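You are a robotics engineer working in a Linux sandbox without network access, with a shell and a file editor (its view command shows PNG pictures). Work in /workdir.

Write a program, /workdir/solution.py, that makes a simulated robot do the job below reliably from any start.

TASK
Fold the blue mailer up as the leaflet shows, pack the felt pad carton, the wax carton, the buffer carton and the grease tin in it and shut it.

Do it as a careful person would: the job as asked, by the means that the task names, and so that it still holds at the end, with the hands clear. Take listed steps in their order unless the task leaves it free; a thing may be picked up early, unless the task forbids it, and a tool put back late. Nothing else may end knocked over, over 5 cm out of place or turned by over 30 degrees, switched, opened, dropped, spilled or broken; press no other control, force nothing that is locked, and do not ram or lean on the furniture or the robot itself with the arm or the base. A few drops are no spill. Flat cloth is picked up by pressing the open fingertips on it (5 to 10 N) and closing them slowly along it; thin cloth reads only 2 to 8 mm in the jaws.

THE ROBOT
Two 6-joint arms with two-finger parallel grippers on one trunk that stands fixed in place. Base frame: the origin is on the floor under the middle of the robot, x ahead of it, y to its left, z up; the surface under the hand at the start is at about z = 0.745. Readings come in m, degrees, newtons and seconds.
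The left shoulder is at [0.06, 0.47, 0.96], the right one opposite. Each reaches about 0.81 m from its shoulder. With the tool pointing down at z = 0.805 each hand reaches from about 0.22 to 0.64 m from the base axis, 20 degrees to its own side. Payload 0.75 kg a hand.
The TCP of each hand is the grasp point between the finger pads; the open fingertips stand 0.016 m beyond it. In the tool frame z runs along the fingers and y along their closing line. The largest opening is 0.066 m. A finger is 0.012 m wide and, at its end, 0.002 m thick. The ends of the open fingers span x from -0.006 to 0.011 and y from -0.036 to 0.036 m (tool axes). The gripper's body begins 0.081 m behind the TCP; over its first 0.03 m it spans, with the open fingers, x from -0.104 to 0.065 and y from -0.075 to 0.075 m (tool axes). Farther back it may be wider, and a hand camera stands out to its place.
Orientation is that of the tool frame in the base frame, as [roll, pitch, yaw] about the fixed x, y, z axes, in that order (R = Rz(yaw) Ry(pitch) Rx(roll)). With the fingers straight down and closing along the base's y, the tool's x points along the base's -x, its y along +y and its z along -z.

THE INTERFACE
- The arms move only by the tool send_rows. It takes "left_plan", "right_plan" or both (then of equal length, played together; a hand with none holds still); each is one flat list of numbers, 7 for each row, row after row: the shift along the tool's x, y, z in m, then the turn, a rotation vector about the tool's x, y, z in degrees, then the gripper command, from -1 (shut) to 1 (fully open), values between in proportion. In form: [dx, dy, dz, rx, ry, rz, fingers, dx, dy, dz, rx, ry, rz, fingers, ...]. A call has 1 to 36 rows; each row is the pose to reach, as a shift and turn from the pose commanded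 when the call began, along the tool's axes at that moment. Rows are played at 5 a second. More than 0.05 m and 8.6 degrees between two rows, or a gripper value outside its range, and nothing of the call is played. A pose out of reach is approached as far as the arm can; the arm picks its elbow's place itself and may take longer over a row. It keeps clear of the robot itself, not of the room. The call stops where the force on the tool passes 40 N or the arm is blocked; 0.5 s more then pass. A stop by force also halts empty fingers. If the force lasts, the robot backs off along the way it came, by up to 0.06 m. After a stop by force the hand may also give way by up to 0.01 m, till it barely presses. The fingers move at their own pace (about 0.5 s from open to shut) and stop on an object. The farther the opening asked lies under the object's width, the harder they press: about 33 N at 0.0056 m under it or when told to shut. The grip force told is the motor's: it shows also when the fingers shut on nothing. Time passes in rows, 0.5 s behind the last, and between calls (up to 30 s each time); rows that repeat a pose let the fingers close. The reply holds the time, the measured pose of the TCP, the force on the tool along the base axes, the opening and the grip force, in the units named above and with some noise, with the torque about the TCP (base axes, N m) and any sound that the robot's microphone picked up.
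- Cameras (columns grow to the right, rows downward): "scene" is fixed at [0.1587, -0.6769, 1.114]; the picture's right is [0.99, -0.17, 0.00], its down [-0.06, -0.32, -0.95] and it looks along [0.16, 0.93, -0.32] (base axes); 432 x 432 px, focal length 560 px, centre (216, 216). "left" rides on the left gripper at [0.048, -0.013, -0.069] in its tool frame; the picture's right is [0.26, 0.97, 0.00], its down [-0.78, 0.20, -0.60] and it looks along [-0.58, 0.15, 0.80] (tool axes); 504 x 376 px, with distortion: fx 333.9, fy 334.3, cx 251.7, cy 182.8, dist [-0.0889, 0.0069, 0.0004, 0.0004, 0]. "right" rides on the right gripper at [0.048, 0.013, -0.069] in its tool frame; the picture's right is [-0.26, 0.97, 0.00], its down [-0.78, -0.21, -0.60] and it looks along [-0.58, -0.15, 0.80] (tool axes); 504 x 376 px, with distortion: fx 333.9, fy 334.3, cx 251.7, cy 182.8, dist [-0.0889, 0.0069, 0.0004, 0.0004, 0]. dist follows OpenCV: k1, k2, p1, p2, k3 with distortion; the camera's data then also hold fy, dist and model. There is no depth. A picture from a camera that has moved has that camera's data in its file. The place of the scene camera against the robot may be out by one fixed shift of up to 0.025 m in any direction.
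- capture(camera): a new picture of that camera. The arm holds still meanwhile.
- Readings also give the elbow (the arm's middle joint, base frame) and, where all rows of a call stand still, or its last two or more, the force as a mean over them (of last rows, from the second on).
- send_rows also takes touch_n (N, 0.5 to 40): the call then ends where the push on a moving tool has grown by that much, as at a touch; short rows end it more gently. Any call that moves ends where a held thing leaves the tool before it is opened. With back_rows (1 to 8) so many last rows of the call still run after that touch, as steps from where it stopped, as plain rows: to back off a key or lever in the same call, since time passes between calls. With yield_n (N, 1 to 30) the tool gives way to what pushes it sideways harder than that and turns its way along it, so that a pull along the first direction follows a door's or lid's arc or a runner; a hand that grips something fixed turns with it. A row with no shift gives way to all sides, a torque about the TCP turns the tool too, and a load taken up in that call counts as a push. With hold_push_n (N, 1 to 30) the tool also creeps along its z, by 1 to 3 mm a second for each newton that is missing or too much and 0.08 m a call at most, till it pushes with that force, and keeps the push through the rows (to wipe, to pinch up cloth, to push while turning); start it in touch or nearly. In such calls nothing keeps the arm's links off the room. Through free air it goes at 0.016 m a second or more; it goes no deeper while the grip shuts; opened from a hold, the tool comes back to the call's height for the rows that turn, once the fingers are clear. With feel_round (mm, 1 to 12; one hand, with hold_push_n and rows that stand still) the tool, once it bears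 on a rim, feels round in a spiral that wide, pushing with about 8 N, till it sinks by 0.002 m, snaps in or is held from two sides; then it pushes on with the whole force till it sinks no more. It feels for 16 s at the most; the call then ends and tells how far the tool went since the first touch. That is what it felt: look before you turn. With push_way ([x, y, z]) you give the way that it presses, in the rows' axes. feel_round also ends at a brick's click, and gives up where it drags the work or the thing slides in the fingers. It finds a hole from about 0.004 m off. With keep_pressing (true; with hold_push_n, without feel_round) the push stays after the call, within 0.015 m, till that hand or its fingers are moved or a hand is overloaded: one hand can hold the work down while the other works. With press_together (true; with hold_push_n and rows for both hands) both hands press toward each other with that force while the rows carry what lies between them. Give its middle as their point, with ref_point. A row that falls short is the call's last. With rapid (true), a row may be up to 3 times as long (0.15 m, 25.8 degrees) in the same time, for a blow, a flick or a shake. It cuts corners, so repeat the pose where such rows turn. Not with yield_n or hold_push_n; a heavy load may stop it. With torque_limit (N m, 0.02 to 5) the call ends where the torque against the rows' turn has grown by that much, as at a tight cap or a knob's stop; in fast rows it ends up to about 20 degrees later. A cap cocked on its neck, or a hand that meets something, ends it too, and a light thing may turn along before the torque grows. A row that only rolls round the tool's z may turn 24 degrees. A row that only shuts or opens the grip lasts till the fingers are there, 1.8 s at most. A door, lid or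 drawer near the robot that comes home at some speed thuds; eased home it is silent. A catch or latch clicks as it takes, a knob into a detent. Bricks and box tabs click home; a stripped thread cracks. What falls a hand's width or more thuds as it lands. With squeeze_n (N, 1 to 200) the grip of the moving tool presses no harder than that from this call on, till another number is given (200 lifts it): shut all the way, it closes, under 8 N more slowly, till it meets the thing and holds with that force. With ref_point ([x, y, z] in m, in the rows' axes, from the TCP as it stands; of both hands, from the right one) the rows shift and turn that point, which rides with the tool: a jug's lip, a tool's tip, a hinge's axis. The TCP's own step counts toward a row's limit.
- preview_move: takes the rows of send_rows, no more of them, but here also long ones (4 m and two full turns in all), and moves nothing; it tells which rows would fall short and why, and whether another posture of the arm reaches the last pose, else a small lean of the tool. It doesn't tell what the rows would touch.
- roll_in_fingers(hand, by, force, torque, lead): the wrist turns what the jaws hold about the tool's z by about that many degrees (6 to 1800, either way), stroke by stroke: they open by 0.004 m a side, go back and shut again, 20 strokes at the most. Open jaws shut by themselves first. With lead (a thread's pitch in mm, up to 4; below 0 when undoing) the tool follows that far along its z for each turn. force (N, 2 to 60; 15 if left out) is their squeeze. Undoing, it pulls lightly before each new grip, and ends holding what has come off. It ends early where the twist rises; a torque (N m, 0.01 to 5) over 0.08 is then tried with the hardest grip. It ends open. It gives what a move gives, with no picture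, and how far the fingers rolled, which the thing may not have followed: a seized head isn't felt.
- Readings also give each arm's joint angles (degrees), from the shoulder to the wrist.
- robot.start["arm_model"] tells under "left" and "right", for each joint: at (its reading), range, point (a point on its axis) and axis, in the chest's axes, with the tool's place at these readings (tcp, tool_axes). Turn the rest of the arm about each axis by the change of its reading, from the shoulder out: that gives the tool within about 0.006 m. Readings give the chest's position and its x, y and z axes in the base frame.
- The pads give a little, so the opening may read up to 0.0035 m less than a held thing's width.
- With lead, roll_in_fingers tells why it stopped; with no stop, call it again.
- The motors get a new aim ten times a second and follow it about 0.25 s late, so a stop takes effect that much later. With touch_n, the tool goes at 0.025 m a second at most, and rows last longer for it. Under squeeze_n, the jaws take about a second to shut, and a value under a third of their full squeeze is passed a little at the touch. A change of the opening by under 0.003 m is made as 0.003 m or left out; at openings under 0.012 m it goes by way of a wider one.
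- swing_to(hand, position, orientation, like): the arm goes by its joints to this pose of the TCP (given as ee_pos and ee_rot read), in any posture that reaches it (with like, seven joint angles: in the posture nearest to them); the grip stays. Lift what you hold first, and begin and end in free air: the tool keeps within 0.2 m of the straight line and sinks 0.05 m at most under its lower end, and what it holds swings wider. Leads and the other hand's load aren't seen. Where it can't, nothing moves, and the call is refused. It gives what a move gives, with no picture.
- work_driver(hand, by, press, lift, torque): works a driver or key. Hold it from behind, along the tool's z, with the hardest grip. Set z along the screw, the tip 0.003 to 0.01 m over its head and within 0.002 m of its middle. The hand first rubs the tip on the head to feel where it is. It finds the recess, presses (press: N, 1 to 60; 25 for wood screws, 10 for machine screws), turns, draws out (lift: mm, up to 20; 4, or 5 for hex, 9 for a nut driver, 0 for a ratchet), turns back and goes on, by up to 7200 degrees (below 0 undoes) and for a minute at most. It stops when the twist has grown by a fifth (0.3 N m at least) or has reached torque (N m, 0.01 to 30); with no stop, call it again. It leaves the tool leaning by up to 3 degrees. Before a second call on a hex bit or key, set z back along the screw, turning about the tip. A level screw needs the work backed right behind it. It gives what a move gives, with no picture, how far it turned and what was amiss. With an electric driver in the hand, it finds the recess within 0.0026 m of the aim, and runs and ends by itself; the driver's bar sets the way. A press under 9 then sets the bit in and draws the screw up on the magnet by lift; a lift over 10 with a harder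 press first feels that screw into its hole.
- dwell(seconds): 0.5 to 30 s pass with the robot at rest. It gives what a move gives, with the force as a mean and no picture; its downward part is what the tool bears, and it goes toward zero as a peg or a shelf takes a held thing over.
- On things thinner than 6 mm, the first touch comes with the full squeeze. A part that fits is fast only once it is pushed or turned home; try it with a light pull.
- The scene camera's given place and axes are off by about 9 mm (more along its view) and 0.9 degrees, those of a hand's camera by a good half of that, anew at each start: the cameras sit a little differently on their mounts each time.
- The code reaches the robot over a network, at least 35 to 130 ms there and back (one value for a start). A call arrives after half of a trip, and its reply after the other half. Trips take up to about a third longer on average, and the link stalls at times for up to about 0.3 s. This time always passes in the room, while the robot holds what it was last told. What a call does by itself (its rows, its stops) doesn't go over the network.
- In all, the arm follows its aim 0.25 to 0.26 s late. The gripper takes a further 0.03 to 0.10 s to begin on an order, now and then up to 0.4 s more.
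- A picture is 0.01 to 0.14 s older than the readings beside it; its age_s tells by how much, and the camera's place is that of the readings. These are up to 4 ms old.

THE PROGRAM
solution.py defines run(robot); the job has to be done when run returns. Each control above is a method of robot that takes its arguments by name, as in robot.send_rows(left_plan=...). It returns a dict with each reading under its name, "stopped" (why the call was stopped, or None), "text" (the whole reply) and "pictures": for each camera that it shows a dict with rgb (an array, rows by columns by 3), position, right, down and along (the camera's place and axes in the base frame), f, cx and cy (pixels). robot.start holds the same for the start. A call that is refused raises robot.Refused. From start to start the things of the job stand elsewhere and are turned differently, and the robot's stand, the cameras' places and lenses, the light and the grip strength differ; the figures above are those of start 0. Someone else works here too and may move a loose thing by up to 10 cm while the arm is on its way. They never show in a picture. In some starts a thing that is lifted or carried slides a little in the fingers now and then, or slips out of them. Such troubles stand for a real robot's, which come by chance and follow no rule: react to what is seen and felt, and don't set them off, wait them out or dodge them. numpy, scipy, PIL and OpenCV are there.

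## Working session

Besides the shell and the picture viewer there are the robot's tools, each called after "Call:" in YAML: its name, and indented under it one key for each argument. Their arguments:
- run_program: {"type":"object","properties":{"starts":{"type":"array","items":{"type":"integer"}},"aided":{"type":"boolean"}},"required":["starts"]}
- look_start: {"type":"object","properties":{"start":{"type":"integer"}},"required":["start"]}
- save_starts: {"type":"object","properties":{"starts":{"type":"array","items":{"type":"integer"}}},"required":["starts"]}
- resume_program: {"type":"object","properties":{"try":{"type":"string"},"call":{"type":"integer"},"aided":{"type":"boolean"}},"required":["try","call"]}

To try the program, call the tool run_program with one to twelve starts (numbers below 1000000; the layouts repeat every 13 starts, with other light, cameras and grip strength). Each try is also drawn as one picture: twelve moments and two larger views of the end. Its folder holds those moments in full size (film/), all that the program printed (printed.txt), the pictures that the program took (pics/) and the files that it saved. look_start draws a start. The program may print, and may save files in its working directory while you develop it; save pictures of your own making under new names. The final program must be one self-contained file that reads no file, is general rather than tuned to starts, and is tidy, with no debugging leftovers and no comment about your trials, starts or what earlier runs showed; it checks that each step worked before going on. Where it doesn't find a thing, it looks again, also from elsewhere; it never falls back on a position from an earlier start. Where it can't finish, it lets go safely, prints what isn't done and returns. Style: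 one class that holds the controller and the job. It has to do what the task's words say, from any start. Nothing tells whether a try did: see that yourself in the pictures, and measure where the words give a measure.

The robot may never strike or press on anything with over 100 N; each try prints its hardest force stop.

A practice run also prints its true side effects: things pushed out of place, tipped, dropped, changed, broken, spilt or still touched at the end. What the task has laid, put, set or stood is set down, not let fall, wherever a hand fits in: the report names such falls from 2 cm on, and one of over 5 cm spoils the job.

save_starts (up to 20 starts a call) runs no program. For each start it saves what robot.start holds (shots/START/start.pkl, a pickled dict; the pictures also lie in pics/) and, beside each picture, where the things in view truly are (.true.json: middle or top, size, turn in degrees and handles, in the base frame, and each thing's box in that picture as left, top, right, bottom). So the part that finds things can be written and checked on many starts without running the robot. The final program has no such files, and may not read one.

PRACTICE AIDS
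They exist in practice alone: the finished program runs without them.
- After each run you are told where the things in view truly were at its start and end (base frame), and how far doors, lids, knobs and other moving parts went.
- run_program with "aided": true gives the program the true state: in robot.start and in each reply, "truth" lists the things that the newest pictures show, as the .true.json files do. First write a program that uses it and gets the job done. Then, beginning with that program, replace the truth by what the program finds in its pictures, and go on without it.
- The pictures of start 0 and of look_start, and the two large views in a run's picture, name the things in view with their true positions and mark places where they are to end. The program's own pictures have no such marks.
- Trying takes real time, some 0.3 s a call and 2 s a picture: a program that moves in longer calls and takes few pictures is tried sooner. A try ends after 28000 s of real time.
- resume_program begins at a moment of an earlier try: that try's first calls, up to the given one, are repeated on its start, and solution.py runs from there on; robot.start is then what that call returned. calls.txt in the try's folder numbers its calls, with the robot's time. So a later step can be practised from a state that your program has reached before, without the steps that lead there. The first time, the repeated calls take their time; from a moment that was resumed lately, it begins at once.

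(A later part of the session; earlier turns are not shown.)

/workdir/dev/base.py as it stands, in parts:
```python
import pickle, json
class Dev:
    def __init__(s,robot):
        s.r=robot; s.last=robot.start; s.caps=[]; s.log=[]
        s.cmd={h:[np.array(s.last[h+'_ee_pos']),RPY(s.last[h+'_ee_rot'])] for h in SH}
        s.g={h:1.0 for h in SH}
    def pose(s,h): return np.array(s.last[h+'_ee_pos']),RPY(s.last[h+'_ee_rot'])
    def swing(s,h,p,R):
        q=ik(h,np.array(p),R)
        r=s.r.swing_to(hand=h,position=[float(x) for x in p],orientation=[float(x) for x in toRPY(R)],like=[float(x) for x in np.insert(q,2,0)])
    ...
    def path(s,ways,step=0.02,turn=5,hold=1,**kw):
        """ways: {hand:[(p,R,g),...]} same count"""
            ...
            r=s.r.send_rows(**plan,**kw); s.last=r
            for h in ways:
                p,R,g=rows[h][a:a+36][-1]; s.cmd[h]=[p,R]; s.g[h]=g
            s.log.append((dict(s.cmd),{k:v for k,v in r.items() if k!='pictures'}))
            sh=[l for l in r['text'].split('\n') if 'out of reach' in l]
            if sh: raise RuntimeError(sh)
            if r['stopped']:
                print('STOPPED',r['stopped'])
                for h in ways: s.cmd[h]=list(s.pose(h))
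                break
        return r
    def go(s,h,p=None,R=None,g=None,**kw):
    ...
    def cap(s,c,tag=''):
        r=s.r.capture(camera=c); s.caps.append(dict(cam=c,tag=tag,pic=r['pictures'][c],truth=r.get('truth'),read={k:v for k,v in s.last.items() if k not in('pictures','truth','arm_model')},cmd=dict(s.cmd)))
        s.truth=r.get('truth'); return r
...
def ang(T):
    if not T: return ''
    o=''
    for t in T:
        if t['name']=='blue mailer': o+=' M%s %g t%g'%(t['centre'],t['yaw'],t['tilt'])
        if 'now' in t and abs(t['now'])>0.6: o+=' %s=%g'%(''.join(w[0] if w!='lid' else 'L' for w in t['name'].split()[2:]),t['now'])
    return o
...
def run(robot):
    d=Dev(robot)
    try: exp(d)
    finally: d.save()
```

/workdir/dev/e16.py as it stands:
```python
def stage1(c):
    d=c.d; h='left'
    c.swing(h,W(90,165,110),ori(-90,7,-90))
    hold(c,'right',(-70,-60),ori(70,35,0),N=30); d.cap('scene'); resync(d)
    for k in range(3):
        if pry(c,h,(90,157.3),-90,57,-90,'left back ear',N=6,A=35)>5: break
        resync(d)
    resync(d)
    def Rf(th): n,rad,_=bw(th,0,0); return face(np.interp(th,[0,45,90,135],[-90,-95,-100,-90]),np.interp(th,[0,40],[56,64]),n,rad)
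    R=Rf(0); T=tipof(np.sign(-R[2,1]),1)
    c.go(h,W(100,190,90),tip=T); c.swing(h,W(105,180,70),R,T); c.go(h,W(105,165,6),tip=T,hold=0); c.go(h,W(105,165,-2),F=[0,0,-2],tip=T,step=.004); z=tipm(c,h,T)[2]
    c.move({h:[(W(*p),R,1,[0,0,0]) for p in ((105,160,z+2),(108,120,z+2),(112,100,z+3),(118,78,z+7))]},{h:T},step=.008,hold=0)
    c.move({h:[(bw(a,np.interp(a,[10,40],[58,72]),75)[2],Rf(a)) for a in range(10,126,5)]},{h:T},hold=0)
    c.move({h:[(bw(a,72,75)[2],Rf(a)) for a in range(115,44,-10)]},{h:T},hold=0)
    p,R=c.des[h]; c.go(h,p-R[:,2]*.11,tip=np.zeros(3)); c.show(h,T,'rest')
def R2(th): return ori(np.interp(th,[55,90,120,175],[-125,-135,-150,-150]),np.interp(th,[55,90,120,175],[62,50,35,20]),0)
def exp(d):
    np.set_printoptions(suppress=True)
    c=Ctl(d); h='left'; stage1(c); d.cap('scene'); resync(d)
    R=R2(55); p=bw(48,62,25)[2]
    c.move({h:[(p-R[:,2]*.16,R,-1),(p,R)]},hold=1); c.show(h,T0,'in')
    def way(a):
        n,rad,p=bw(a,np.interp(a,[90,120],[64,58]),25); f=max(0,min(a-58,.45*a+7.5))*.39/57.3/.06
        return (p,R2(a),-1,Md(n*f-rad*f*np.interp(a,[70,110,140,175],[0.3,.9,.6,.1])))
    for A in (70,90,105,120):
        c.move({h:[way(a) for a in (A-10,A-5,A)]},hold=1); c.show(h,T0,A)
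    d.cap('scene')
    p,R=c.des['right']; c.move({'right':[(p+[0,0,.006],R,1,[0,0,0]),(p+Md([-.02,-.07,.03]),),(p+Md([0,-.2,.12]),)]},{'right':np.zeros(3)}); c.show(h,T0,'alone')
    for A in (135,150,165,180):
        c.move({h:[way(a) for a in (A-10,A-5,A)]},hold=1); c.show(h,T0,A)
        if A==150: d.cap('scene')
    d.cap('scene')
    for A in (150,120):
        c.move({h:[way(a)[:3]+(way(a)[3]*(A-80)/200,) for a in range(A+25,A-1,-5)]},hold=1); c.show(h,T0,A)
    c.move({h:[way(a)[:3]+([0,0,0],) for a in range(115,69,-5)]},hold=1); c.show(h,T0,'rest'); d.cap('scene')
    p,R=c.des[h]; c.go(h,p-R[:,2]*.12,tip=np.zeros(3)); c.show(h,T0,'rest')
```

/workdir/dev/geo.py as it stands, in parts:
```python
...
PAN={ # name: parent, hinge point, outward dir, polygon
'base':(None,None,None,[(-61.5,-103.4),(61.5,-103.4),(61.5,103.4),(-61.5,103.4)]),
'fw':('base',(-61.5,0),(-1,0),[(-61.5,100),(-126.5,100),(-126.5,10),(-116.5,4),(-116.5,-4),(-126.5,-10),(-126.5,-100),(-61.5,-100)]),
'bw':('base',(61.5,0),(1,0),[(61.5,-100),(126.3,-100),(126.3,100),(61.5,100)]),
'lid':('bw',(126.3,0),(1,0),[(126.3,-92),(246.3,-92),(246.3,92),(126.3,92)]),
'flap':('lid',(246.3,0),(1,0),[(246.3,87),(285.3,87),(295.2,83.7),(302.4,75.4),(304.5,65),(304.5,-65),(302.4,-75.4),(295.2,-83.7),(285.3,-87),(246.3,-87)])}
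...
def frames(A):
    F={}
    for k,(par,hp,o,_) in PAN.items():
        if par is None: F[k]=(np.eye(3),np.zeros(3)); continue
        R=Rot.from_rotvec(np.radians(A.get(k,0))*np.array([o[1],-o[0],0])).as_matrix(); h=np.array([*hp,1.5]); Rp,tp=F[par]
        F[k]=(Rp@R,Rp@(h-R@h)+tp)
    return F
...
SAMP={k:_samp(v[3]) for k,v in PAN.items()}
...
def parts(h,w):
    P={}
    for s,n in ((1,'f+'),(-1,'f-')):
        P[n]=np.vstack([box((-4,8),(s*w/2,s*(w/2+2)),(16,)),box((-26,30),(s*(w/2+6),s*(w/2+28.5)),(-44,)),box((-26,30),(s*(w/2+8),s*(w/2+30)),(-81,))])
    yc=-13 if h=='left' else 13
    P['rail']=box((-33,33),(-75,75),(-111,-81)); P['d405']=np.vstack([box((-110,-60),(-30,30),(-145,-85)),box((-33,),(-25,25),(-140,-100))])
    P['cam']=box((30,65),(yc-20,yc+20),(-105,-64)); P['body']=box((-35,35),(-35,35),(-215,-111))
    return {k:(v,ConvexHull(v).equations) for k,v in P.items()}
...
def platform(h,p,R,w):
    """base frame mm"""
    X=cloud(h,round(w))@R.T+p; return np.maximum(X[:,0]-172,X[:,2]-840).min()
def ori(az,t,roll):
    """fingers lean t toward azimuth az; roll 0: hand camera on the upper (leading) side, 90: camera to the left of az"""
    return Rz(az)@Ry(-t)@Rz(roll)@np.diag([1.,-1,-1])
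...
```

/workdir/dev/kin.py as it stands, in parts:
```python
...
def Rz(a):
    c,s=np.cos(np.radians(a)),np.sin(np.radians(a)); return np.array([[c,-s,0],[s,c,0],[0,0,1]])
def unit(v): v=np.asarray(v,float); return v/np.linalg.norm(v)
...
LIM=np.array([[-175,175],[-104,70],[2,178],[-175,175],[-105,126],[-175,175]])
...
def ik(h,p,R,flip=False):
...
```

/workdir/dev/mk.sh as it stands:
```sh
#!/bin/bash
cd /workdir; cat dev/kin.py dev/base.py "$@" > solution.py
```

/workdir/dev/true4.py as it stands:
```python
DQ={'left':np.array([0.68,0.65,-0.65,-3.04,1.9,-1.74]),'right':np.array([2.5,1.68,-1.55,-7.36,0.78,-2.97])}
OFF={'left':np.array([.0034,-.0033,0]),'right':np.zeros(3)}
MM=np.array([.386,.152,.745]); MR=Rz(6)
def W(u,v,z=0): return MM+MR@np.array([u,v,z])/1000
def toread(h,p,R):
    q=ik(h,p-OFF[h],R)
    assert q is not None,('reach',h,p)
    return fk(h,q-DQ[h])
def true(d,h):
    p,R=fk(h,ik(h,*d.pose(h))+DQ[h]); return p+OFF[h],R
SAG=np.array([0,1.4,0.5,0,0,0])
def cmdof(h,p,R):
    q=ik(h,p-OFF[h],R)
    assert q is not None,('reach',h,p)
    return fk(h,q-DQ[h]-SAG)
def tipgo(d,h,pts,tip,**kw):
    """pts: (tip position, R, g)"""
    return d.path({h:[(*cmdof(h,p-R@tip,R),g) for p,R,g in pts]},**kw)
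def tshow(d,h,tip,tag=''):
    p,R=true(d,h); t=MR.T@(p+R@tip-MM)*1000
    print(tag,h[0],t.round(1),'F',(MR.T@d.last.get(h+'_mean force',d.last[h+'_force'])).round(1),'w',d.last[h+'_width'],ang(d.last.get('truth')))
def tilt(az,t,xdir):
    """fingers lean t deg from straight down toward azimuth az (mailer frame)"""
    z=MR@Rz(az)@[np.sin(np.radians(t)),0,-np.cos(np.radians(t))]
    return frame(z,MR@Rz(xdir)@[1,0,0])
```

View /tmp/a.png

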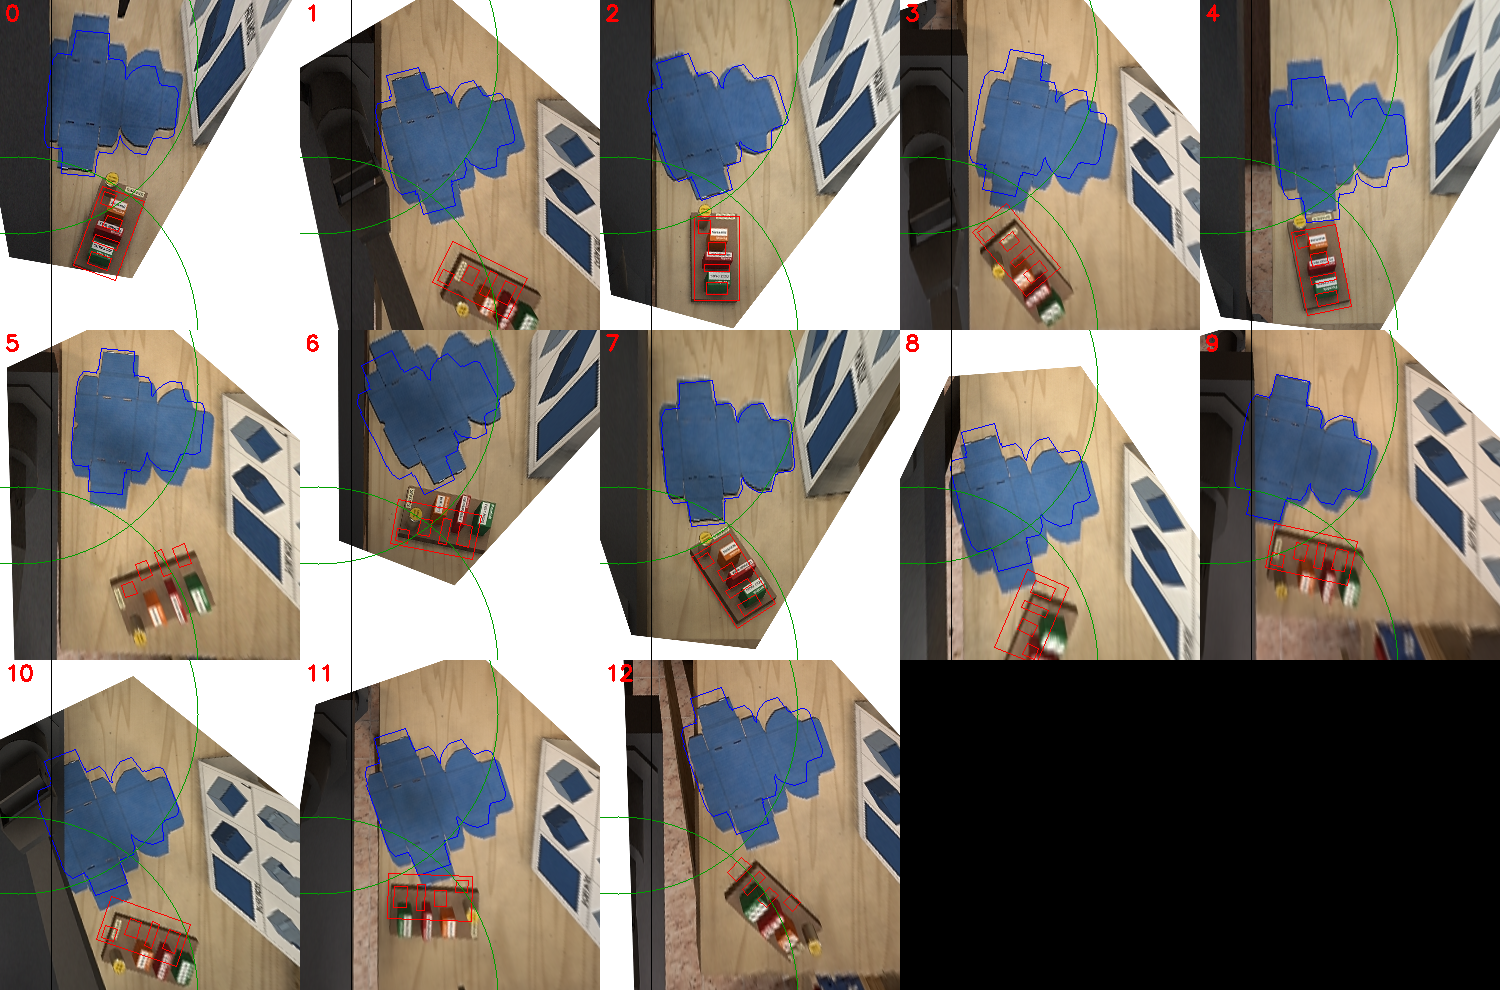

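```bash
cd /workdir
cat > dev/srch.py <<'E'
from geo import *
import itertools
np.set_printoptions(suppress=True,precision=0)
def world(p,R,c): M=Rz(c[2]); return M@p/1000+[c[0],c[1],.745],M@R
def jm(h,p,R,c):
    q=ik(h,*world(p,R,c))
    if q is None: return -99
    return min((q-LIM[:,0]).min(),(LIM[:,1]-q).min(),abs(q[4])-5)
def pts(A,skip=()):
    F=frames(A); return {k:SAMP[k][::3]@F[k][0].T+F[k][1] for k in PAN if k not in skip}
def fast(h,p,R,w,P,nofinger=()):
    out=(99,'')
    for k,X in P.items():
        X=(X-p)@R
        for n,(V,E) in parts(h,round(w)).items():
            if n[0]=='f' and k in nofinger: continue
            dd=(X@E[:,:3].T+E[:,3]).max(1).min()-1.5
            if dd<out[0]: out=(dd,k+':'+n)
    for n,(V,E) in parts(h,round(w)).items():
        if n[0]!='f':
            dd=(V@R.T+p)[:,2].min()
            if dd<out[0]: out=(dd,'table:'+n)
    return out
def search(h,tip,T,w,A,c,azs,ts,rolls,nofinger=(),skip=(),top=5,cap=15):
    P=pts(A,skip); res=[]
    for az,t,r in itertools.product(azs,ts,rolls):
        R=ori(az,t,r); p=tip-R@(T(R) if callable(T) else T); m=jm(h,p,R,c)
        if m<5: continue
        pw,Rw=world(p,R,c)
        if platform(h,pw*1000,Rw,w)<5: continue
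        cl,n=fast(h,p,R,w,P,nofinger); res.append((min(cl,cap)+min(m,20)*.2,az,t,r,round(cl),n,round(m)))
    res.sort(reverse=True); return [r[1:] for r in res[:top]]
def cs(a): return np.cos(np.radians(a)),np.sin(np.radians(a))
def bw(th,r,v,o=2):
    n=np.array([-cs(th)[1],0,cs(th)[0]]); rad=np.array([n[2],0,-n[0]]); return np.array([61.5,v,1.5])+rad*r-n*o
T0=np.array([2,0,16.])
if __name__=='__main__':
    for v in (30,0):
      for th in (55,70,85,100,120,150,175):
        print(v,th,search('left',bw(th,62,v),T0,0,dict(bw=th),(.386,.152,6),range(-180,-85,10),range(10,66,10),range(0,360,45),nofinger=('bw',),top=3))
E
cd dev; time python3 srch.py
```

```text
30 55 [(-100, 10, 135, -5, 'lid:f+', 33), (-90, 10, 135, -5, 'lid:f+', 34), (-90, 20, 135, -6, 'lid:f+', 36)]
30 70 [(-90, 10, 90, -11, 'lid:cam', 26), (-130, 50, 315, -11, 'lid:f+', 20), (-130, 10, 135, -13, 'lid:f+', 31)]
30 85 [(-140, 60, 45, -1, 'lw:rail', 13), (-140, 60, 225, -1, 'lw:rail', 13), (-150, 60, 45, 0, 'lid:f+', 6)]
30 100 [(-140, 50, 45, 0, 'lid:f+', 21), (-140, 50, 225, 0, 'lid:f-', 21), (-140, 40, 225, -1, 'lid:f-', 26)]
30 120 [(-150, 50, 225, 1, 'lid:f-', 19), (-150, 50, 45, 1, 'lid:f+', 19), (-140, 50, 180, 0, 'lid:f-', 23)]
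30 150 [(-150, 50, 180, 1, 'lid:f-', 20), (-140, 50, 180, 1, 'lid:f-', 24), (-140, 50, 0, 1, 'lid:f+', 23)]
30 175 [(-180, 30, 315, 1, 'lid:f+', 21), (-180, 30, 270, 1, 'lid:f+', 21), (-180, 30, 225, 1, 'lid:f+', 21)]
0 55 [(-90, 10, 135, -4, 'lid:f+', 31), (-90, 20, 135, -5, 'lid:f+', 33), (-100, 10, 135, -5, 'lid:f+', 30)]
0 70 [(-90, 10, 90, -10, 'lid:f-', 30), (-90, 20, 90, -11, 'lid:f-', 17), (-130, 50, 315, -11, 'lid:f-', 17)]
0 85 [(-140, 60, 225, 0, 'lid:f-', 10), (-140, 60, 0, -1, 'lid:f+', 10), (-150, 50, 45, -1, 'lid:f+', 10)]
0 100 [(-140, 50, 45, 0, 'lid:f+', 19), (-140, 50, 225, 0, 'lid:f-', 18), (-140, 50, 180, 0, 'lid:f-', 19)]
0 120 [(-140, 50, 180, 0, 'lid:f-', 21), (-140, 50, 0, 0, 'lid:f+', 21), (-130, 60, 180, 0, 'lid:f-', 21)]
0 150 [(-150, 40, 180, 1, 'lid:f-', 23), (-150, 40, 0, 1, 'lid:f+', 22), (-140, 50, 180, 1, 'lid:f-', 22)]
0 175 [(-170, 30, 180, 1, 'lid:f-', 20), (-170, 30, 225, 1, 'lid:f-', 20), (-170, 30, 90, 1, 'lid:f+', 20)]
real	0m10.602s
user	0m10.663s
sys	0m0.060s
```

```bash
cd /workdir/dev; cat > /tmp/s1.py <<'E'
import sys; sys.path.insert(0,'/workdir/dev')
from srch import *
for v in (80,65):
  for th in (50,70,85,100,120):
    print(v,th,search('left',bw(th,58,v),T0,0,dict(bw=th,lbe=9),(.386,.152,6),range(-150,-85,10),range(40,66,5),range(0,360,30),nofinger=('bw',),top=4))
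E
python3 /tmp/s1.py
```

```text
80 50 [(-110, 65, 60, -4, 'lw:f+', 20), (-110, 65, 240, -4, 'lw:f-', 20), (-100, 65, 240, -4, 'lbe:f+', 24), (-90, 40, 30, -4, 'lw:rail', 37)]
80 70 [(-90, 65, 210, -3, 'lbe:f+', 31), (-100, 65, 30, -3, 'table:d405', 27), (-100, 60, 210, -4, 'lw:d405', 30), (-100, 65, 210, -4, 'lw:d405', 27)]
80 85 [(-150, 50, 60, 0, 'lid:f+', 17), (-150, 50, 240, 0, 'lid:f-', 17), (-150, 55, 60, 1, 'lid:f+', 14), (-150, 55, 240, 1, 'lid:f-', 13)]
80 100 [(-150, 50, 60, 2, 'lid:f+', 19), (-150, 50, 240, 2, 'lid:f-', 19), (-150, 55, 60, 2, 'lid:f+', 16), (-150, 55, 240, 2, 'lid:f-', 16)]
80 120 [(-150, 55, 60, 3, 'lid:f+', 19), (-150, 55, 240, 3, 'lid:f-', 19), (-150, 50, 240, 3, 'lid:f-', 22), (-150, 50, 60, 3, 'lid:f+', 22)]
65 50 [(-90, 45, 300, -6, 'lw:d405', 35), (-90, 40, 240, -6, 'lw:f+', 36), (-90, 40, 150, -7, 'lid:f+', 30), (-90, 45, 240, -7, 'lid:f+', 35)]
65 70 [(-140, 65, 0, -4, 'table:d405', 8), (-130, 65, 120, -4, 'lid:f+', 10), (-140, 60, 0, -5, 'lw:f+', 11), (-90, 60, 60, -7, 'lbe:f-', 33)]
65 85 [(-150, 55, 60, 1, 'lid:f+', 13), (-150, 55, 240, 1, 'lid:f-', 12), (-150, 60, 60, 1, 'lid:f+', 9), (-150, 60, 240, 1, 'lid:f-', 9)]
65 100 [(-150, 50, 60, 2, 'lid:f+', 18), (-150, 50, 240, 2, 'lid:f-', 18), (-150, 55, 60, 2, 'lid:f+', 15), (-150, 55, 240, 2, 'lid:f-', 15)]
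65 120 [(-150, 50, 240, 3, 'lid:f-', 21), (-150, 50, 60, 3, 'lid:f+', 21), (-150, 55, 60, 3, 'lid:f+', 18), (-150, 55, 240, 3, 'lid:f-', 18)]
```

```bash
cd /workdir; python3 - <<'E'
s=open('dev/e16.py').read()
s=s.replace("def R2(th): return ori(np.interp(th,[55,90,120,175],[-125,-135,-150,-150]),np.interp(th,[55,90,120,175],[62,50,35,20]),0)","def R2(th): return ori(np.interp(th,[50,85],[-110,-148]),np.interp(th,[50,85,120,175],[62,52,45,28]),60)")
s=s.replace("R=R2(55); p=bw(48,62,25)[2]","R=R2(50); p=bw(46,58,80)[2]").replace("(p-R[:,2]*.16,R,-1),(p,R)","(p-R[:,2]*.12,R,-1),(p,R)")
s=s.replace("n,rad,p=bw(a,np.interp(a,[90,120],[64,58]),25)","n,rad,p=bw(a,np.interp(a,[90,120],[60,57]),np.interp(a,[55,85],[80,55]))")
open('dev/e16.py','w').write(s)
s=open('dev/dry.py').read()
E
dev/mk.sh dev/true4.py dev/ctl.py dev/e16.py; python3 dev/dry.py 4
```

```text
dry ok
```

Call:
run_program:
  starts: [4]
  aided: true

```text
start 4: the program ran to its end; ended at 65 s after 37 calls; force stops 1, the hardest at 48 N; side effects: none; picture: runs/031_start4/film.png
truly, at the start (base frame, m): blue mailer middle [0.386, 0.152, 0.746], turned -84.0 degrees; felt pad carton middle [0.424, -0.345, 0.763], turned -169.0 degrees; blue mailer inside top [0.389, 0.152, 0.748], turned -84.0 degrees; wax carton middle [0.411, -0.278, 0.763], turned -169.0 degrees; buffer carton middle [0.398, -0.213, 0.763], turned -169.0 degrees; grease tin middle [0.343, -0.153, 0.763], turned -169.0 degrees; blue mailer front wall middle [0.292, 0.143, 0.746], turned to 0.0 degrees (shut 90.0, open 0.0); blue mailer right front ear middle [0.306, 0.016, 0.746], turned to -0.0 degrees (shut 90.0, open 0.0); blue mailer right outer wall middle [0.399, 0.017, 0.746], turned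 to 0.0 degrees (shut 90.0, open 0.0); blue mailer right wall top middle [0.402, -0.019, 0.746], turned to 0.0 degrees (shut 90.0, open 0.0); blue mailer back wall middle [0.479, 0.161, 0.746], turned to -0.0 degrees (shut 90.0, open 0.0); spares board middle [0.405, -0.249, 0.749], turned -169.0 degrees; blue mailer right back ear middle [0.49, 0.034, 0.746], turned to 0.0 degrees (shut 90.0, open 0.0); blue mailer left front ear middle [0.281, 0.27, 0.746], turned to -0.0 degrees (shut 90.0, open 0.0); blue mailer right inner wall middle [0.406, -0.054, 0.746], turned to 0.0 degrees (shut 90.0, open 0.0); blue mailer left outer wall middle [0.372, 0.287, 0.746], turned to 0.0 degrees (shut 90.0, open 0.0)
truly, at the end (base frame, m): blue mailer middle [0.353, 0.133, 0.747], turned -76.0 degrees; felt pad carton middle [0.424, -0.345, 0.763], turned -169.0 degrees; blue mailer inside top [0.357, 0.134, 0.748], turned -76.0 degrees; wax carton middle [0.411, -0.278, 0.763], turned -169.0 degrees; buffer carton middle [0.398, -0.213, 0.763], turned -169.0 degrees; grease tin middle [0.343, -0.153, 0.763], turned -169.0 degrees; blue mailer left lid wing middle [0.49, 0.289, 0.808], turned to 0.5 degrees (shut 90.0, open 0.0); blue mailer left back ear middle [0.405, 0.277, 0.767], turned to 13.8 degrees (shut 90.0, open 0.0); blue mailer right inner wall middle [0.405, -0.067, 0.747], turned to 0.0 degrees (shut 90.0, open 0.0); blue mailer right wall top middle [0.396, -0.033, 0.747], turned to 0.1 degrees (shut 90.0, open 0.0); blue mailer left wall top middle [0.31, 0.3, 0.747], turned to -0.2 degrees (shut 90.0, open 0.0); blue mailer left inner wall middle [0.302, 0.334, 0.747], turned to -0.3 degrees (shut 90.0, open 0.0); blue mailer left outer wall middle [0.319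, 0.265, 0.747], turned to 0.2 degrees (shut 90.0, open 0.0); blue mailer lid middle [0.519, 0.176, 0.807], turned to 0.2 degrees (shut 90.0, open 0.0); blue mailer right outer wall middle [0.387, 0.002, 0.747], turned to -0.0 degrees (shut 90.0, open 0.0); blue mailer tuck flap middle [0.594, 0.195, 0.85], turned to -0.0 degrees (shut 90.0, open 0.0)
truly, parts that move: blue mailer front wall turns from 90 (shut) to 0 (open) degrees: 0 at the start, 0 to 2 on the way, 1.1 at the end; blue mailer right front ear turns from 90 (shut) to 0 (open) degrees: -0 at the start, -0 to 3.2 on the way, 1.2 at the end; blue mailer right outer wall turns from 90 (shut) to 0 (open) degrees: 0 at the start, 0 to 3.2 on the way, -0 at the end; blue mailer right wall top turns from 90 (shut) to 0 (open) degrees: 0 at the start, 0 to 0.1 on the way, 0.1 at the end; blue mailer back wall turns from 90 (shut) to 0 (open) degrees: -0 at the start, -0 to 40.8 on the way, 28.9 at the end; blue mailer right back ear turns from 90 (shut) to 0 (open) degrees: 0 at the start, 0 to 0 on the way, 0 at the end; blue mailer left front ear turns from 90 (shut) to 0 (open) degrees: -0 at the start, -0 to -0 on the way, 0 at the end; blue mailer right inner wall turns from 90 (shut) to 0 (open) degrees: 0 at the start, 0 to 0 on the way, 0 at the end
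hold r [-72.2 -63.3   2.6] e [-2.2 -3.3 -0.4] F [-4. -6. 30.] w 65.9  M[0.385, 0.152, 0.746] -84 t0 
left back ear z0 -1.4 adv 0.7 max 33.8 rest 11.7
STOPPED stopped in row 15 (right hand): the force on the tool passed its limit at 48 N (the readings are from after the stop); the commanded pose is now the measured one
rest l [124.9 171.2 104. ] e [ 2.4 -2.3  4.8] F [-1. -1. -5.] w 66.0  M[0.351, 0.149, 0.747] -68 t0 lLw=1.4 fw=1.2 rfe=1.3 lbe=13.9 bw=30.1 
in l [103.1  76.2  48. ] e [-0.1 -3.8  6.2] F [-6.  3.  4.] w 0.0  M[0.351, 0.149, 0.747] -68 t0 lbe=13.9 lLw=1.4 fw=1.2 rfe=1.3 bw=30.1 
70 l [81.4 65.2 64.3] e [-2.5 -2.3  7.1] F [-7.  4.  3.] w 0.0  M[0.353, 0.134, 0.747] -75 t0 lbe=13.8 fw=1.1 rfe=1.2 lLw=1.2 bw=29 
90 l [56.1 53.4 64.2] e [-7.4 -1.6  2.7] F [ 8. -5. -6.] w 0.0  M[0.353, 0.134, 0.747] -76 t0 lbe=13.8 fw=1.1 rfe=1.2 bw=29 lLw=1.2 
105 l [40.6 55.9 56.4] e [-7.7  0.9 -2.2] F [ 8. -5. -6.] w 0.0  M[0.353, 0.134, 0.747] -76 t0 lbe=13.8 fw=1.1 rfe=1.2 bw=29 lLw=1.2 
120 l [29.6 56.6 47.5] e [-5.1  1.6 -4.3] F [ 7. -5. -5.] w 0.0  M[0.353, 0.134, 0.747] -76 t0 fw=1.1 lbe=13.8 rfe=1.2 bw=29 lLw=1.2 
alone l [29.2 56.8 47.7] e [-5.6  1.8 -4.2] F [ 6. -4. -5.] w 0.0  M[0.353, 0.134, 0.747] -76 t0 lbe=13.8 bw=29 lLw=1.2 fw=1.1 
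135 l [20.3 57.6 38.6] e [-2.3  2.6 -4.6] F [ 6. -4. -6.] w 0.0  M[0.353, 0.134, 0.747] -76 t0 lbe=13.8 bw=29 fw=1.1 lLw=1.2 
150 l [13.2 57.5 28.4] e [ 0.1  2.5 -3.4] F [ 5. -4. -7.] w 0.0  M[0.353, 0.134, 0.747] -76 t0 lbe=13.8 bw=29 fw=1.1 lLw=1.2 
165 l [ 8.2 57.2 15.6] e [ 1.3  2.2 -2.6] F [ 5. -5. -5.] w 0.0  M[0.353, 0.134, 0.747] -76 t0 lbe=13.8 bw=29 fw=1.1 lLw=1.2 
180 l [ 7.7 56.5  3.5] e [ 3.2  1.5 -0. ] F [1. 0. 8.] w 0.0  M[0.353, 0.133, 0.746] -76 t0 lbe=13.8 bw=29 fw=1.1 lLw=1.2 
150 l [14.2 52.1 35.8] e [ 1.1 -2.9  4.1] F [-4.  3.  2.] w 0.0  M[0.353, 0.133, 0.747] -76 t0 lbe=13.8 bw=29 fw=1.1 lLw=1.2 
120 l [34.6 53.3 57.3] e [-0.1 -1.7  5.4] F [-7.  4.  3.] w 0.0  M[0.353, 0.133, 0.747] -76 t0 lbe=13.8 bw=29 lLw=1.2 fw=1.1 
rest l [84.4 65.1 61.9] e [ 0.5 -2.4  4.7] F [ 7. -5. -5.] w 0.0  M[0.353, 0.133, 0.747] -76 t0 lbe=13.8 bw=28.9 
rest l [150.7 142.8 128.6] e [0.4 0.7 4.8] F [-1. -0. -5.] w 0.0  M[0.353, 0.133, 0.747] -76 t0 lbe=13.8
```

```bash
cd /workdir; sed -i "s/ori(70,35,0),N=30/ori(70,35,0),N=22/" dev/e16.py; python3 - <<'E'
s=open('/workdir/dev/base.py').read()
s=s.replace("""                for h in ways: s.cmd[h]=list(s.pose(h))
                break""","""                for h in ways: s.cmd[h]=list(s.pose(h))
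                if 'touch_n' not in kw: raise Stop()
                break""").replace("class Dev:","class Stop(Exception): pass\nclass Dev:").replace("    try: exp(d)\n","    try: exp(d)\n    except Stop: d.cap('scene'); print(ang(d.truth))\n")
open('/workdir/dev/base.py','w').write(s)
E
dev/mk.sh dev/true4.py dev/ctl.py dev/e16.py; python3 dev/dry.py 4; cat runs/031_start4/calls.txt | cut -c1-150 | sed -n 14,20p
```

```text
dry ok
14 22.1 s send_rows
15 25.2 s send_rows
16 28.7 s send_rows
17 34.2 s send_rows
18 36.4 s send_rows
19 36.5 s capture
20 39.2 s send_rows
```

Call:
run_program:
  starts: [4]
  aided: true

```text
start 4: the program ran to its end; ended at 67 s after 37 calls; force stops 0; side effects: none; picture: runs/032_start4/film.png
truly, at the start (base frame, m): blue mailer middle [0.386, 0.152, 0.746], turned -84.0 degrees; felt pad carton middle [0.424, -0.345, 0.763], turned -169.0 degrees; blue mailer inside top [0.389, 0.152, 0.748], turned -84.0 degrees; wax carton middle [0.411, -0.278, 0.763], turned -169.0 degrees; buffer carton middle [0.398, -0.213, 0.763], turned -169.0 degrees; grease tin middle [0.343, -0.153, 0.763], turned -169.0 degrees; blue mailer front wall middle [0.292, 0.143, 0.746], turned to 0.0 degrees (shut 90.0, open 0.0); blue mailer right front ear middle [0.306, 0.016, 0.746], turned to -0.0 degrees (shut 90.0, open 0.0); blue mailer right outer wall middle [0.399, 0.017, 0.746], turned to 0.0 degrees (shut 90.0, open 0.0); blue mailer right wall top middle [0.402, -0.019, 0.746], turned to 0.0 degrees (shut 90.0, open 0.0); blue mailer back wall middle [0.479, 0.161, 0.746], turned to -0.0 degrees (shut 90.0, open 0.0); spares board middle [0.405, -0.249, 0.749], turned -169.0 degrees; blue mailer right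 back ear middle [0.49, 0.034, 0.746], turned to 0.0 degrees (shut 90.0, open 0.0); blue mailer left front ear middle [0.281, 0.27, 0.746], turned to -0.0 degrees (shut 90.0, open 0.0); blue mailer right inner wall middle [0.406, -0.054, 0.746], turned to 0.0 degrees (shut 90.0, open 0.0); blue mailer left outer wall middle [0.372, 0.287, 0.746], turned to 0.0 degrees (shut 90.0, open 0.0)
truly, at the end (base frame, m): blue mailer middle [0.37, 0.139, 0.746], turned -82.0 degrees; felt pad carton middle [0.424, -0.345, 0.763], turned -169.0 degrees; blue mailer inside top [0.374, 0.139, 0.748], turned -82.0 degrees; wax carton middle [0.411, -0.279, 0.763], turned -169.0 degrees; buffer carton middle [0.398, -0.214, 0.763], turned -169.0 degrees; grease tin middle [0.344, -0.153, 0.763], turned -169.0 degrees; blue mailer left lid wing middle [0.442, 0.263, 0.87], turned to -31.2 degrees (shut 90.0, open 0.0); blue mailer right inner wall middle [0.4, -0.066, 0.747], turned to 0.0 degrees (shut 90.0, open 0.0); blue mailer left back ear middle [0.421, 0.274, 0.777], turned to -9.1 degrees (shut 90.0, open 0.0); blue mailer right wall top middle [0.395, -0.031, 0.747], turned to 0.3 degrees (shut 90.0, open 0.0); blue mailer right front ear middle [0.297, -0.001, 0.747], turned to 1.2 degrees (shut 90.0, open 0.0); blue mailer lid middle [0.446, 0.15, 0.871], turned to 0.0 degrees (shut 90.0, open 0.0); spares board middle [0.405, -0.249, 0.749], turned -169.0 degrees; blue mailer tuck flap middle [0.456, 0.151, 0.959], turned to -0.0 degrees (shut 90.0, open 0.0); blue mailer right outer wall middle [0.389, 0.004, 0.747], turned to 0.0 degrees (shut 90.0, open 0.0); blue mailer right lid wing middle [0.463, 0.035, 0.871], turned to -1.7 degrees (shut 90.0, open 0.0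)
truly, parts that move: blue mailer front wall turns from 90 (shut) to 0 (open) degrees: 0 at the start, 0 to 0.4 on the way, 0 at the end; blue mailer right front ear turns from 90 (shut) to 0 (open) degrees: -0 at the start, -0 to 2.3 on the way, 1.2 at the end; blue mailer right outer wall turns from 90 (shut) to 0 (open) degrees: 0 at the start, 0 to 2.3 on the way, 0 at the end; blue mailer right wall top turns from 90 (shut) to 0 (open) degrees: 0 at the start, 0 to 0.5 on the way, 0.3 at the end; blue mailer back wall turns from 90 (shut) to 0 (open) degrees: -0 at the start, -0 to 148.5 on the way, 83.2 at the end; blue mailer right back ear turns from 90 (shut) to 0 (open) degrees: 0 at the start, 0 to 0 on the way, 0 at the end; blue mailer left front ear turns from 90 (shut) to 0 (open) degrees: -0 at the start, -0 to -0 on the way, 0 at the end; blue mailer right inner wall turns from 90 (shut) to 0 (open) degrees: 0 at the start, 0 to 0 on the way, 0 at the end
hold r [-72.3 -63.6   2.7] e [-2.3 -3.6 -0.3] F [ -7. -12.  27.] w 66.0  M[0.385, 0.152, 0.746] -84 t0 
left back ear z0 -1.5 adv 0.3 max 33.8 rest 11.5
rest l [121.5 173.7  97.1] e [-0.9  0.2 -2.1] F [-1. -1. -6.] w 66.0  M[0.393, 0.15, 0.747] -88 t0 rfe=1.4 lLw=1.4 row=0.7 lbe=9.6 lwt=1.1 
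in l [107.1  87.6  43.9] e [3.8 7.6 2. ] F [4. 4. 4.] w 0.0  M[0.393, 0.15, 0.747] -88 t0 lbe=9.6 rfe=1.4 lLw=3.7 row=0.7 bw=61.9 L=0.7 lwt=1.1 
70 l [92.3 89.1 54.1] e [ 8.4 21.6 -3.1] F [-11.  10.  -1.] w 0.0  M[0.399, 0.146, 0.751] -91 t2 lbe=14.1 rfe=2.3 lLw=3.9 row=2.3 bw=69.9 lwt=1.1 L=-5.8 
90 l [63.4 64.6 55.1] e [-0.1  9.6 -6.4] F [17. -1. -4.] w 0.0  M[0.405, 0.143, 0.748] -93 t1 rfe=1.3 lbe=14.1 lLw=-72.2 bw=111.2 row=1.1 low=-4 L=1.2 lwt=2.2 
105 l [47.7 62.6 49.8] e [-0.6  7.6 -8.7] F [16. -4. -4.] w 0.0  M[0.404, 0.144, 0.747] -93 t0 rfe=1.4 lbe=1.3 lLw=-33.9 bw=124.7 row=0.7 L=-1.6 rLw=-4.5 lwt=1 
120 l [41.1 63.5 45.8] e [ 6.4  8.5 -6.1] F [15. -2.  2.] w 0.0  M[0.403, 0.144, 0.747] -92 t0 rfe=1.4 lLw=-33.9 bw=131.3 row=0.7 L=-7.7 rLw=-14.5 lwt=1 
alone l [32.3 59.2 45.6] e [-2.5  4.2 -6.2] F [ 6. -1.  2.] w 0.0  M[0.392, 0.141, 0.746] -88 t0 lbe=1 lLw=-33.8 bw=125.3 L=-0.7 lwt=0.9 liw=0.8 
135 l [24.  59.5 37.4] e [ 1.4  4.5 -5.8] F [11. -4.  4.] w 0.0  M[0.391, 0.141, 0.746] -88 t0 lbe=-1.7 bw=136.7 lLw=-33.8 lwt=0.9 liw=0.8 rLw=-1.8 
150 l [21.7 59.4 35. ] e [8.6 4.4 3.2] F [11. -1.  8.] w 0.0  M[0.391, 0.141, 0.746] -88 t0 lbe=-6.5 bw=140.2 lLw=-33.8 lwt=0.9 liw=0.8 
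165 l [19.4 59.2 31.4] e [12.4  4.2 13.2] F [ 6.  2. 21.] w 0.0  M[0.391, 0.141, 0.746] -88 t0 lbe=-16.3 bw=144.5 lLw=-33.8 lwt=0.9 liw=0.8 
180 l [22.  57.3 25.5] e [17.5  2.3 22. ] F [ 0.  6. 38.] w 0.0  M[0.391, 0.141, 0.746] -88 t0 lbe=-26 bw=148.4 lLw=-33.8 lwt=0.9 liw=0.8 
150 l [14.2 56.6 31.1] e [ 1.   1.6 -0.7] F [-7.  4.  5.] w 0.0  M[0.382, 0.138, 0.746] -86 t0 lbe=-17.5 bw=141.4 lLw=-33.8 lwt=0.9 liw=0.8 rLw=-1.7 
120 l [32.6 56.6 50.9] e [-2.2  1.6 -1. ] F [-11.   4.   2.] w 0.0  M[0.37, 0.138, 0.746] -82 t0 lbe=-9.1 bw=96.6 lLw=-31.2 lwt=0.9 liw=0.8 
rest l [81.3 68.3 53.8] e [-2.6  0.8 -3.4] F [12. -3. -5.] w 0.0  M[0.37, 0.139, 0.746] -82 t0 lLw=-31.2 lbe=-9.1 bw=83.2 lwt=0.9 rfe=1.2 
rest l [148.9 144.7 125.5] e [-1.4  2.7  1.7] F [-19.   1.   1.] w 0.0  M[0.37, 0.139, 0.746] -82 t0 lLw=-31.2 lbe=-9.1 rfe=1.2 rLw=-1.7
```

View /workdir/runs/032_start4/film.png

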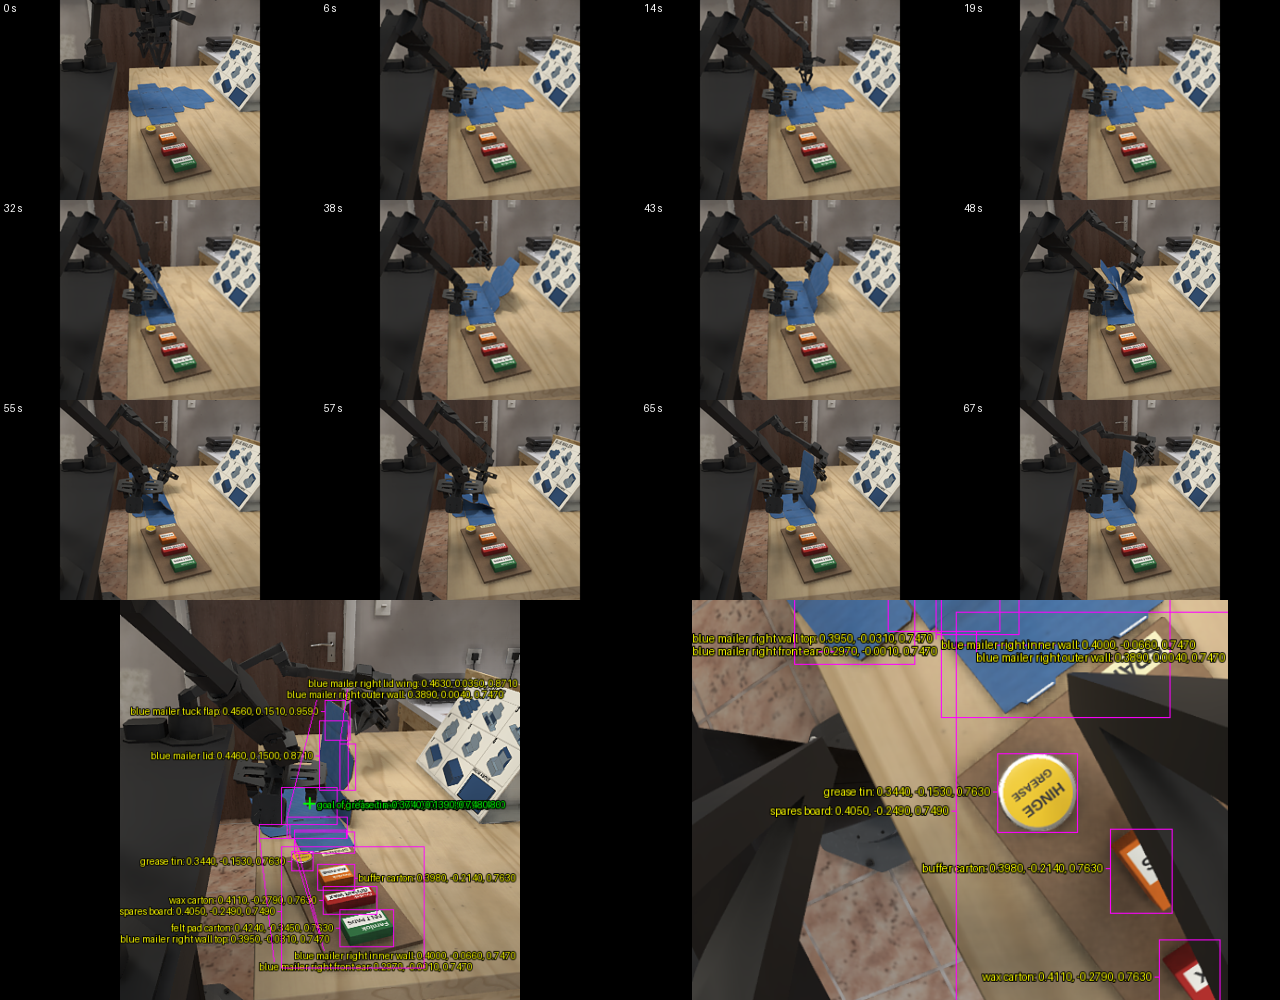

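```bash
cd /workdir/dev
cat > /tmp/s1.py <<'E'
import sys; sys.path.insert(0,'/workdir/dev')
from srch import *
def face(az,t,n,xs,tw=0):
    z=ori(az,t,0)[:,2]; y=unit(n-z*(n@z)); x=np.cross(y,z)
    if x@xs<0: x,y=-x,-y
    return np.column_stack([x,y,z])@Rz(tw)
c=(.386,.152,6)
for th in (45,90,120,135,150):
    n=np.array([-cs(th)[1],0,cs(th)[0]]); rad=np.array([n[2],0,-n[0]]); res=[]
    P=pts(dict(bw=th),skip=('lbe',))
    for az,t,r,w,xs,tw in itertools.product(range(-110,-55,10),(50,57,64,70),(45,58),(12,24),(1,-1),(-15,0,15)):
        R=face(az,t,n,rad*xs,tw); s=-np.sign(R[:,1]@n); p=bw(th,r,82)-R@[2,s*w/2,16]
        m=jm('left',p,R,c)
        if m<5: continue
        cl,k=fast('left',p,R,w,P,('bw',)); cb=fast('left',p,R,w,{'bw':P['bw']})[0]
        e=np.degrees(np.arcsin(R[:,2]@n))
        res.append((min(cl,12)+min(cb+1.5,0)*2-abs(e)*.2,az,t,r,w,xs,tw,round(cl),k,round(cb),round(e),round(m)))
    res.sort(reverse=True); print(th); [print('  ',x[1:]) for x in res[:4]]
E
python3 /tmp/s1.py
```

```text
45
   (-110, 70, 58, 12, -1, -15, -2, 'lw:d405', -1, -1, 17)
   (-110, 70, 58, 24, -1, -15, -2, 'lw:d405', -1, -1, 18)
   (-110, 70, 58, 24, -1, 15, -2, 'lw:d405', -1, -1, 19)
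   (-110, 70, 58, 12, -1, 15, -2, 'lw:d405', -1, -1, 17)
90
   (-90, 70, 58, 12, -1, -15, 2, 'lid:f+', -1, 0, 31)
   (-90, 70, 58, 24, -1, -15, 2, 'lid:f+', -1, 0, 32)
   (-90, 70, 58, 24, -1, 0, 1, 'lid:f+', 1, 0, 19)
   (-90, 70, 58, 12, -1, 0, 1, 'lid:f+', 1, 0, 20)
120
   (-80, 70, 58, 24, -1, 0, 1, 'lid:f+', 0, 2, 15)
   (-80, 70, 58, 12, -1, 0, 1, 'lid:f+', 0, 2, 14)
   (-100, 64, 45, 24, -1, 15, 4, 'lid:f+', 0, 21, 8)
   (-80, 70, 58, 24, -1, 15, -1, 'lid:f+', -1, 2, 31)
135
   (-110, 57, 45, 24, -1, 15, 7, 'lid:f+', 1, 36, 12)
   (-100, 57, 45, 24, -1, 15, 6, 'lid:f+', 1, 29, 18)
   (-80, 64, 58, 24, -1, -15, 2, 'lw:f-', 0, 12, 13)
   (-80, 70, 58, 12, -1, 0, 0, 'liw:cam', 0, 7, 31)
150
   (-100, 50, 45, 12, -1, 15, 7, 'lid:f+', -2, 39, 26)
   (-100, 50, 45, 12, 1, 15, 7, 'lid:f+', -2, 39, 35)
   (-90, 57, 45, 12, 1, 15, 2, 'liw:rail', 0, 28, 34)
   (-90, 57, 45, 12, -1, 15, 2, 'liw:rail', 0, 28, 34)
```

```bash
cd /workdir/dev; cat > /tmp/s1.py <<'E'
import sys; sys.path.insert(0,'/workdir/dev')
from srch import *
def face(az,t,n,xs,tw=0):
    z=ori(az,t,0)[:,2]; y=unit(n-z*(n@z)); x=np.cross(y,z)
    if x@xs<0: x,y=-x,-y
    return np.column_stack([x,y,z])@Rz(tw)
c=(.386,.152,6)
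def rep(th,az,t,roll,r,v,w=66):
    R=ori(az,t,roll); n=np.array([-cs(th)[1],0,cs(th)[0]]); T=np.array([2,SGN*w/2,16]); p=bw(th,r,v)-R@T
    P=pts(dict(bw=th,lbe=5)); o=''
    for k in ('lbe','lw','lid','flap','low','liw','base'):
        cl,nm=fast('left',p,R,w,{k:P[k]})
        if cl<8: o+=' %s=%.0f'%(nm,cl)
    print(th,az,t,roll,r,v,o,'|',[round(jm('left',p,R,c)) for c in ((.386,.152,6),(.33,.32,20),(.29,.26,-10),(.4,.27,15),(.33,.11,15))],ik('left',*world(p,R,c)))
R=ori(-100,64,0); SGN=np.sign(R[0,1])
for a in [(60,-100,64,-30,66,75),(75,-102,64,-15,64,75),(90,-105,64,0,62,75),(95,-115,60,0,60,75),(100,-125,56,0,60,75),(100,-135,52,0,60,75),(105,-145,48,0,60,75),(110,-155,44,0,60,75),(120,-160,38,0,58,75),(135,-165,30,0,58,70),(150,-170,25,0,58,65)]: rep(*a)
print()
for a in [(90,-100,60,10,62,75),(100,-110,55,15,60,75),(105,-120,50,20,60,75),(110,-130,45,20,60,75),(115,-140,40,20,60,75),(120,-150,35,20,60,75),(135,-150,30,25,58,70),(150,-150,25,30,58,65)]: rep(*a)
E
python3 /tmp/s1.py
```

```text
60 -100 64 -30 66 75  table:d405=-14 table:d405=-14 table:d405=-14 table:d405=-14 table:d405=-14 table:d405=-14 table:d405=-14 | [27, 34, 29, 29, 34] [  4.  43. 106.  76.  68.   4.]
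75 -102 64 -15 64 75  table:d405=-5 table:d405=-5 table:d405=-5 table:d405=-5 table:d405=-5 table:d405=-5 table:d405=-5 | [30, 37, 32, 32, 38] [  5.  40. 110.  75.  68.  18.]
90 -105 64 0 62 75  table:d405=7 lw:cam=-19 lid:f-=0 table:d405=7 table:d405=7 liw:d405=3 table:d405=7 | [32, 40, 34, 34, 40] [  6.  38. 112.  74.  69.  32.]
95 -115 60 0 60 75  lw:cam=-8 lid:f-=0 | [31, 40, 34, 34, 40] [  7.  39. 106.  63.  73.  37.]
100 -125 56 0 60 75  lw:cam=2 lid:f-=0 | [30, 41, 34, 33, 40] [ 9. 40. 99. 53. 77. 39.]
100 -135 52 0 60 75  lw:cam=6 lid:f-=-0 | [28, 41, 34, 32, 39] [10. 42. 92. 44. 81. 40.]
105 -145 48 0 60 75  lw:f+=0 lid:f-=-0 | [27, 41, 34, 32, 38] [13. 43. 87. 37. 85. 39.]
110 -155 44 0 60 75  lbe:f+=7 lw:f+=1 lid:f-=-1 | [26, 42, 35, 31, 37] [16. 44. 83. 30. 88. 36.]
120 -160 38 0 58 75  lbe:f+=5 lw:f+=4 lid:f-=-0 | [29, 45, 39, 34, 39] [18. 41. 85. 26. 83. 34.]
135 -165 30 0 58 70  lbe:f+=2 lw:f+=6 lid:f-=-0 | [32, 49, 43, 38, 41] [22. 38. 91. 21. 75. 34.]
150 -170 25 0 58 65  lbe:f+=1 lw:f+=6 lid:f-=0 | [33, 50, 45, 40, 41] [25. 37. 94. 17. 70. 32.]

90 -100 60 10 62 75  lbe:f-=4 lw:cam=-16 lid:f-=1 | [37, 40, 39, 39, 42] [  8.  33. 117.  77.  63.  45.]
100 -110 55 15 60 75  lbe:f-=6 lw:rail=-6 lid:f-=2 | [37, 43, 41, 40, 46] [  9.  33. 112.  65.  65.  55.]
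105 -120 50 20 60 75  lw:rail=-3 lid:f-=2 | [37, 47, 42, 40, 46] [ 11.  33. 106.  54.  68.  63.]
110 -130 45 20 60 75  lw:f+=-10 lid:f-=1 | [36, 49, 42, 40, 46] [ 14.  34. 101.  45.  71.  64.]
115 -140 40 20 60 75  lw:f+=-12 lid:f-=1 | [36, 50, 43, 40, 45] [16. 34. 97. 36. 73. 63.]
120 -150 35 20 60 75  lw:f+=-10 lid:f-=1 | [35, 51, 45, 41, 44] [19. 35. 95. 29. 74. 61.]
135 -150 30 25 58 70  lw:f+=-7 lid:f-=3 | [38, 48, 48, 43, 46] [ 22.  32. 100.  27.  68.  68.]
150 -150 25 30 58 65  lw:f+=-4 lid:f+=1 | [39, 43, 51, 45, 44] [ 26.  31. 104.  25.  61.  76.]
```

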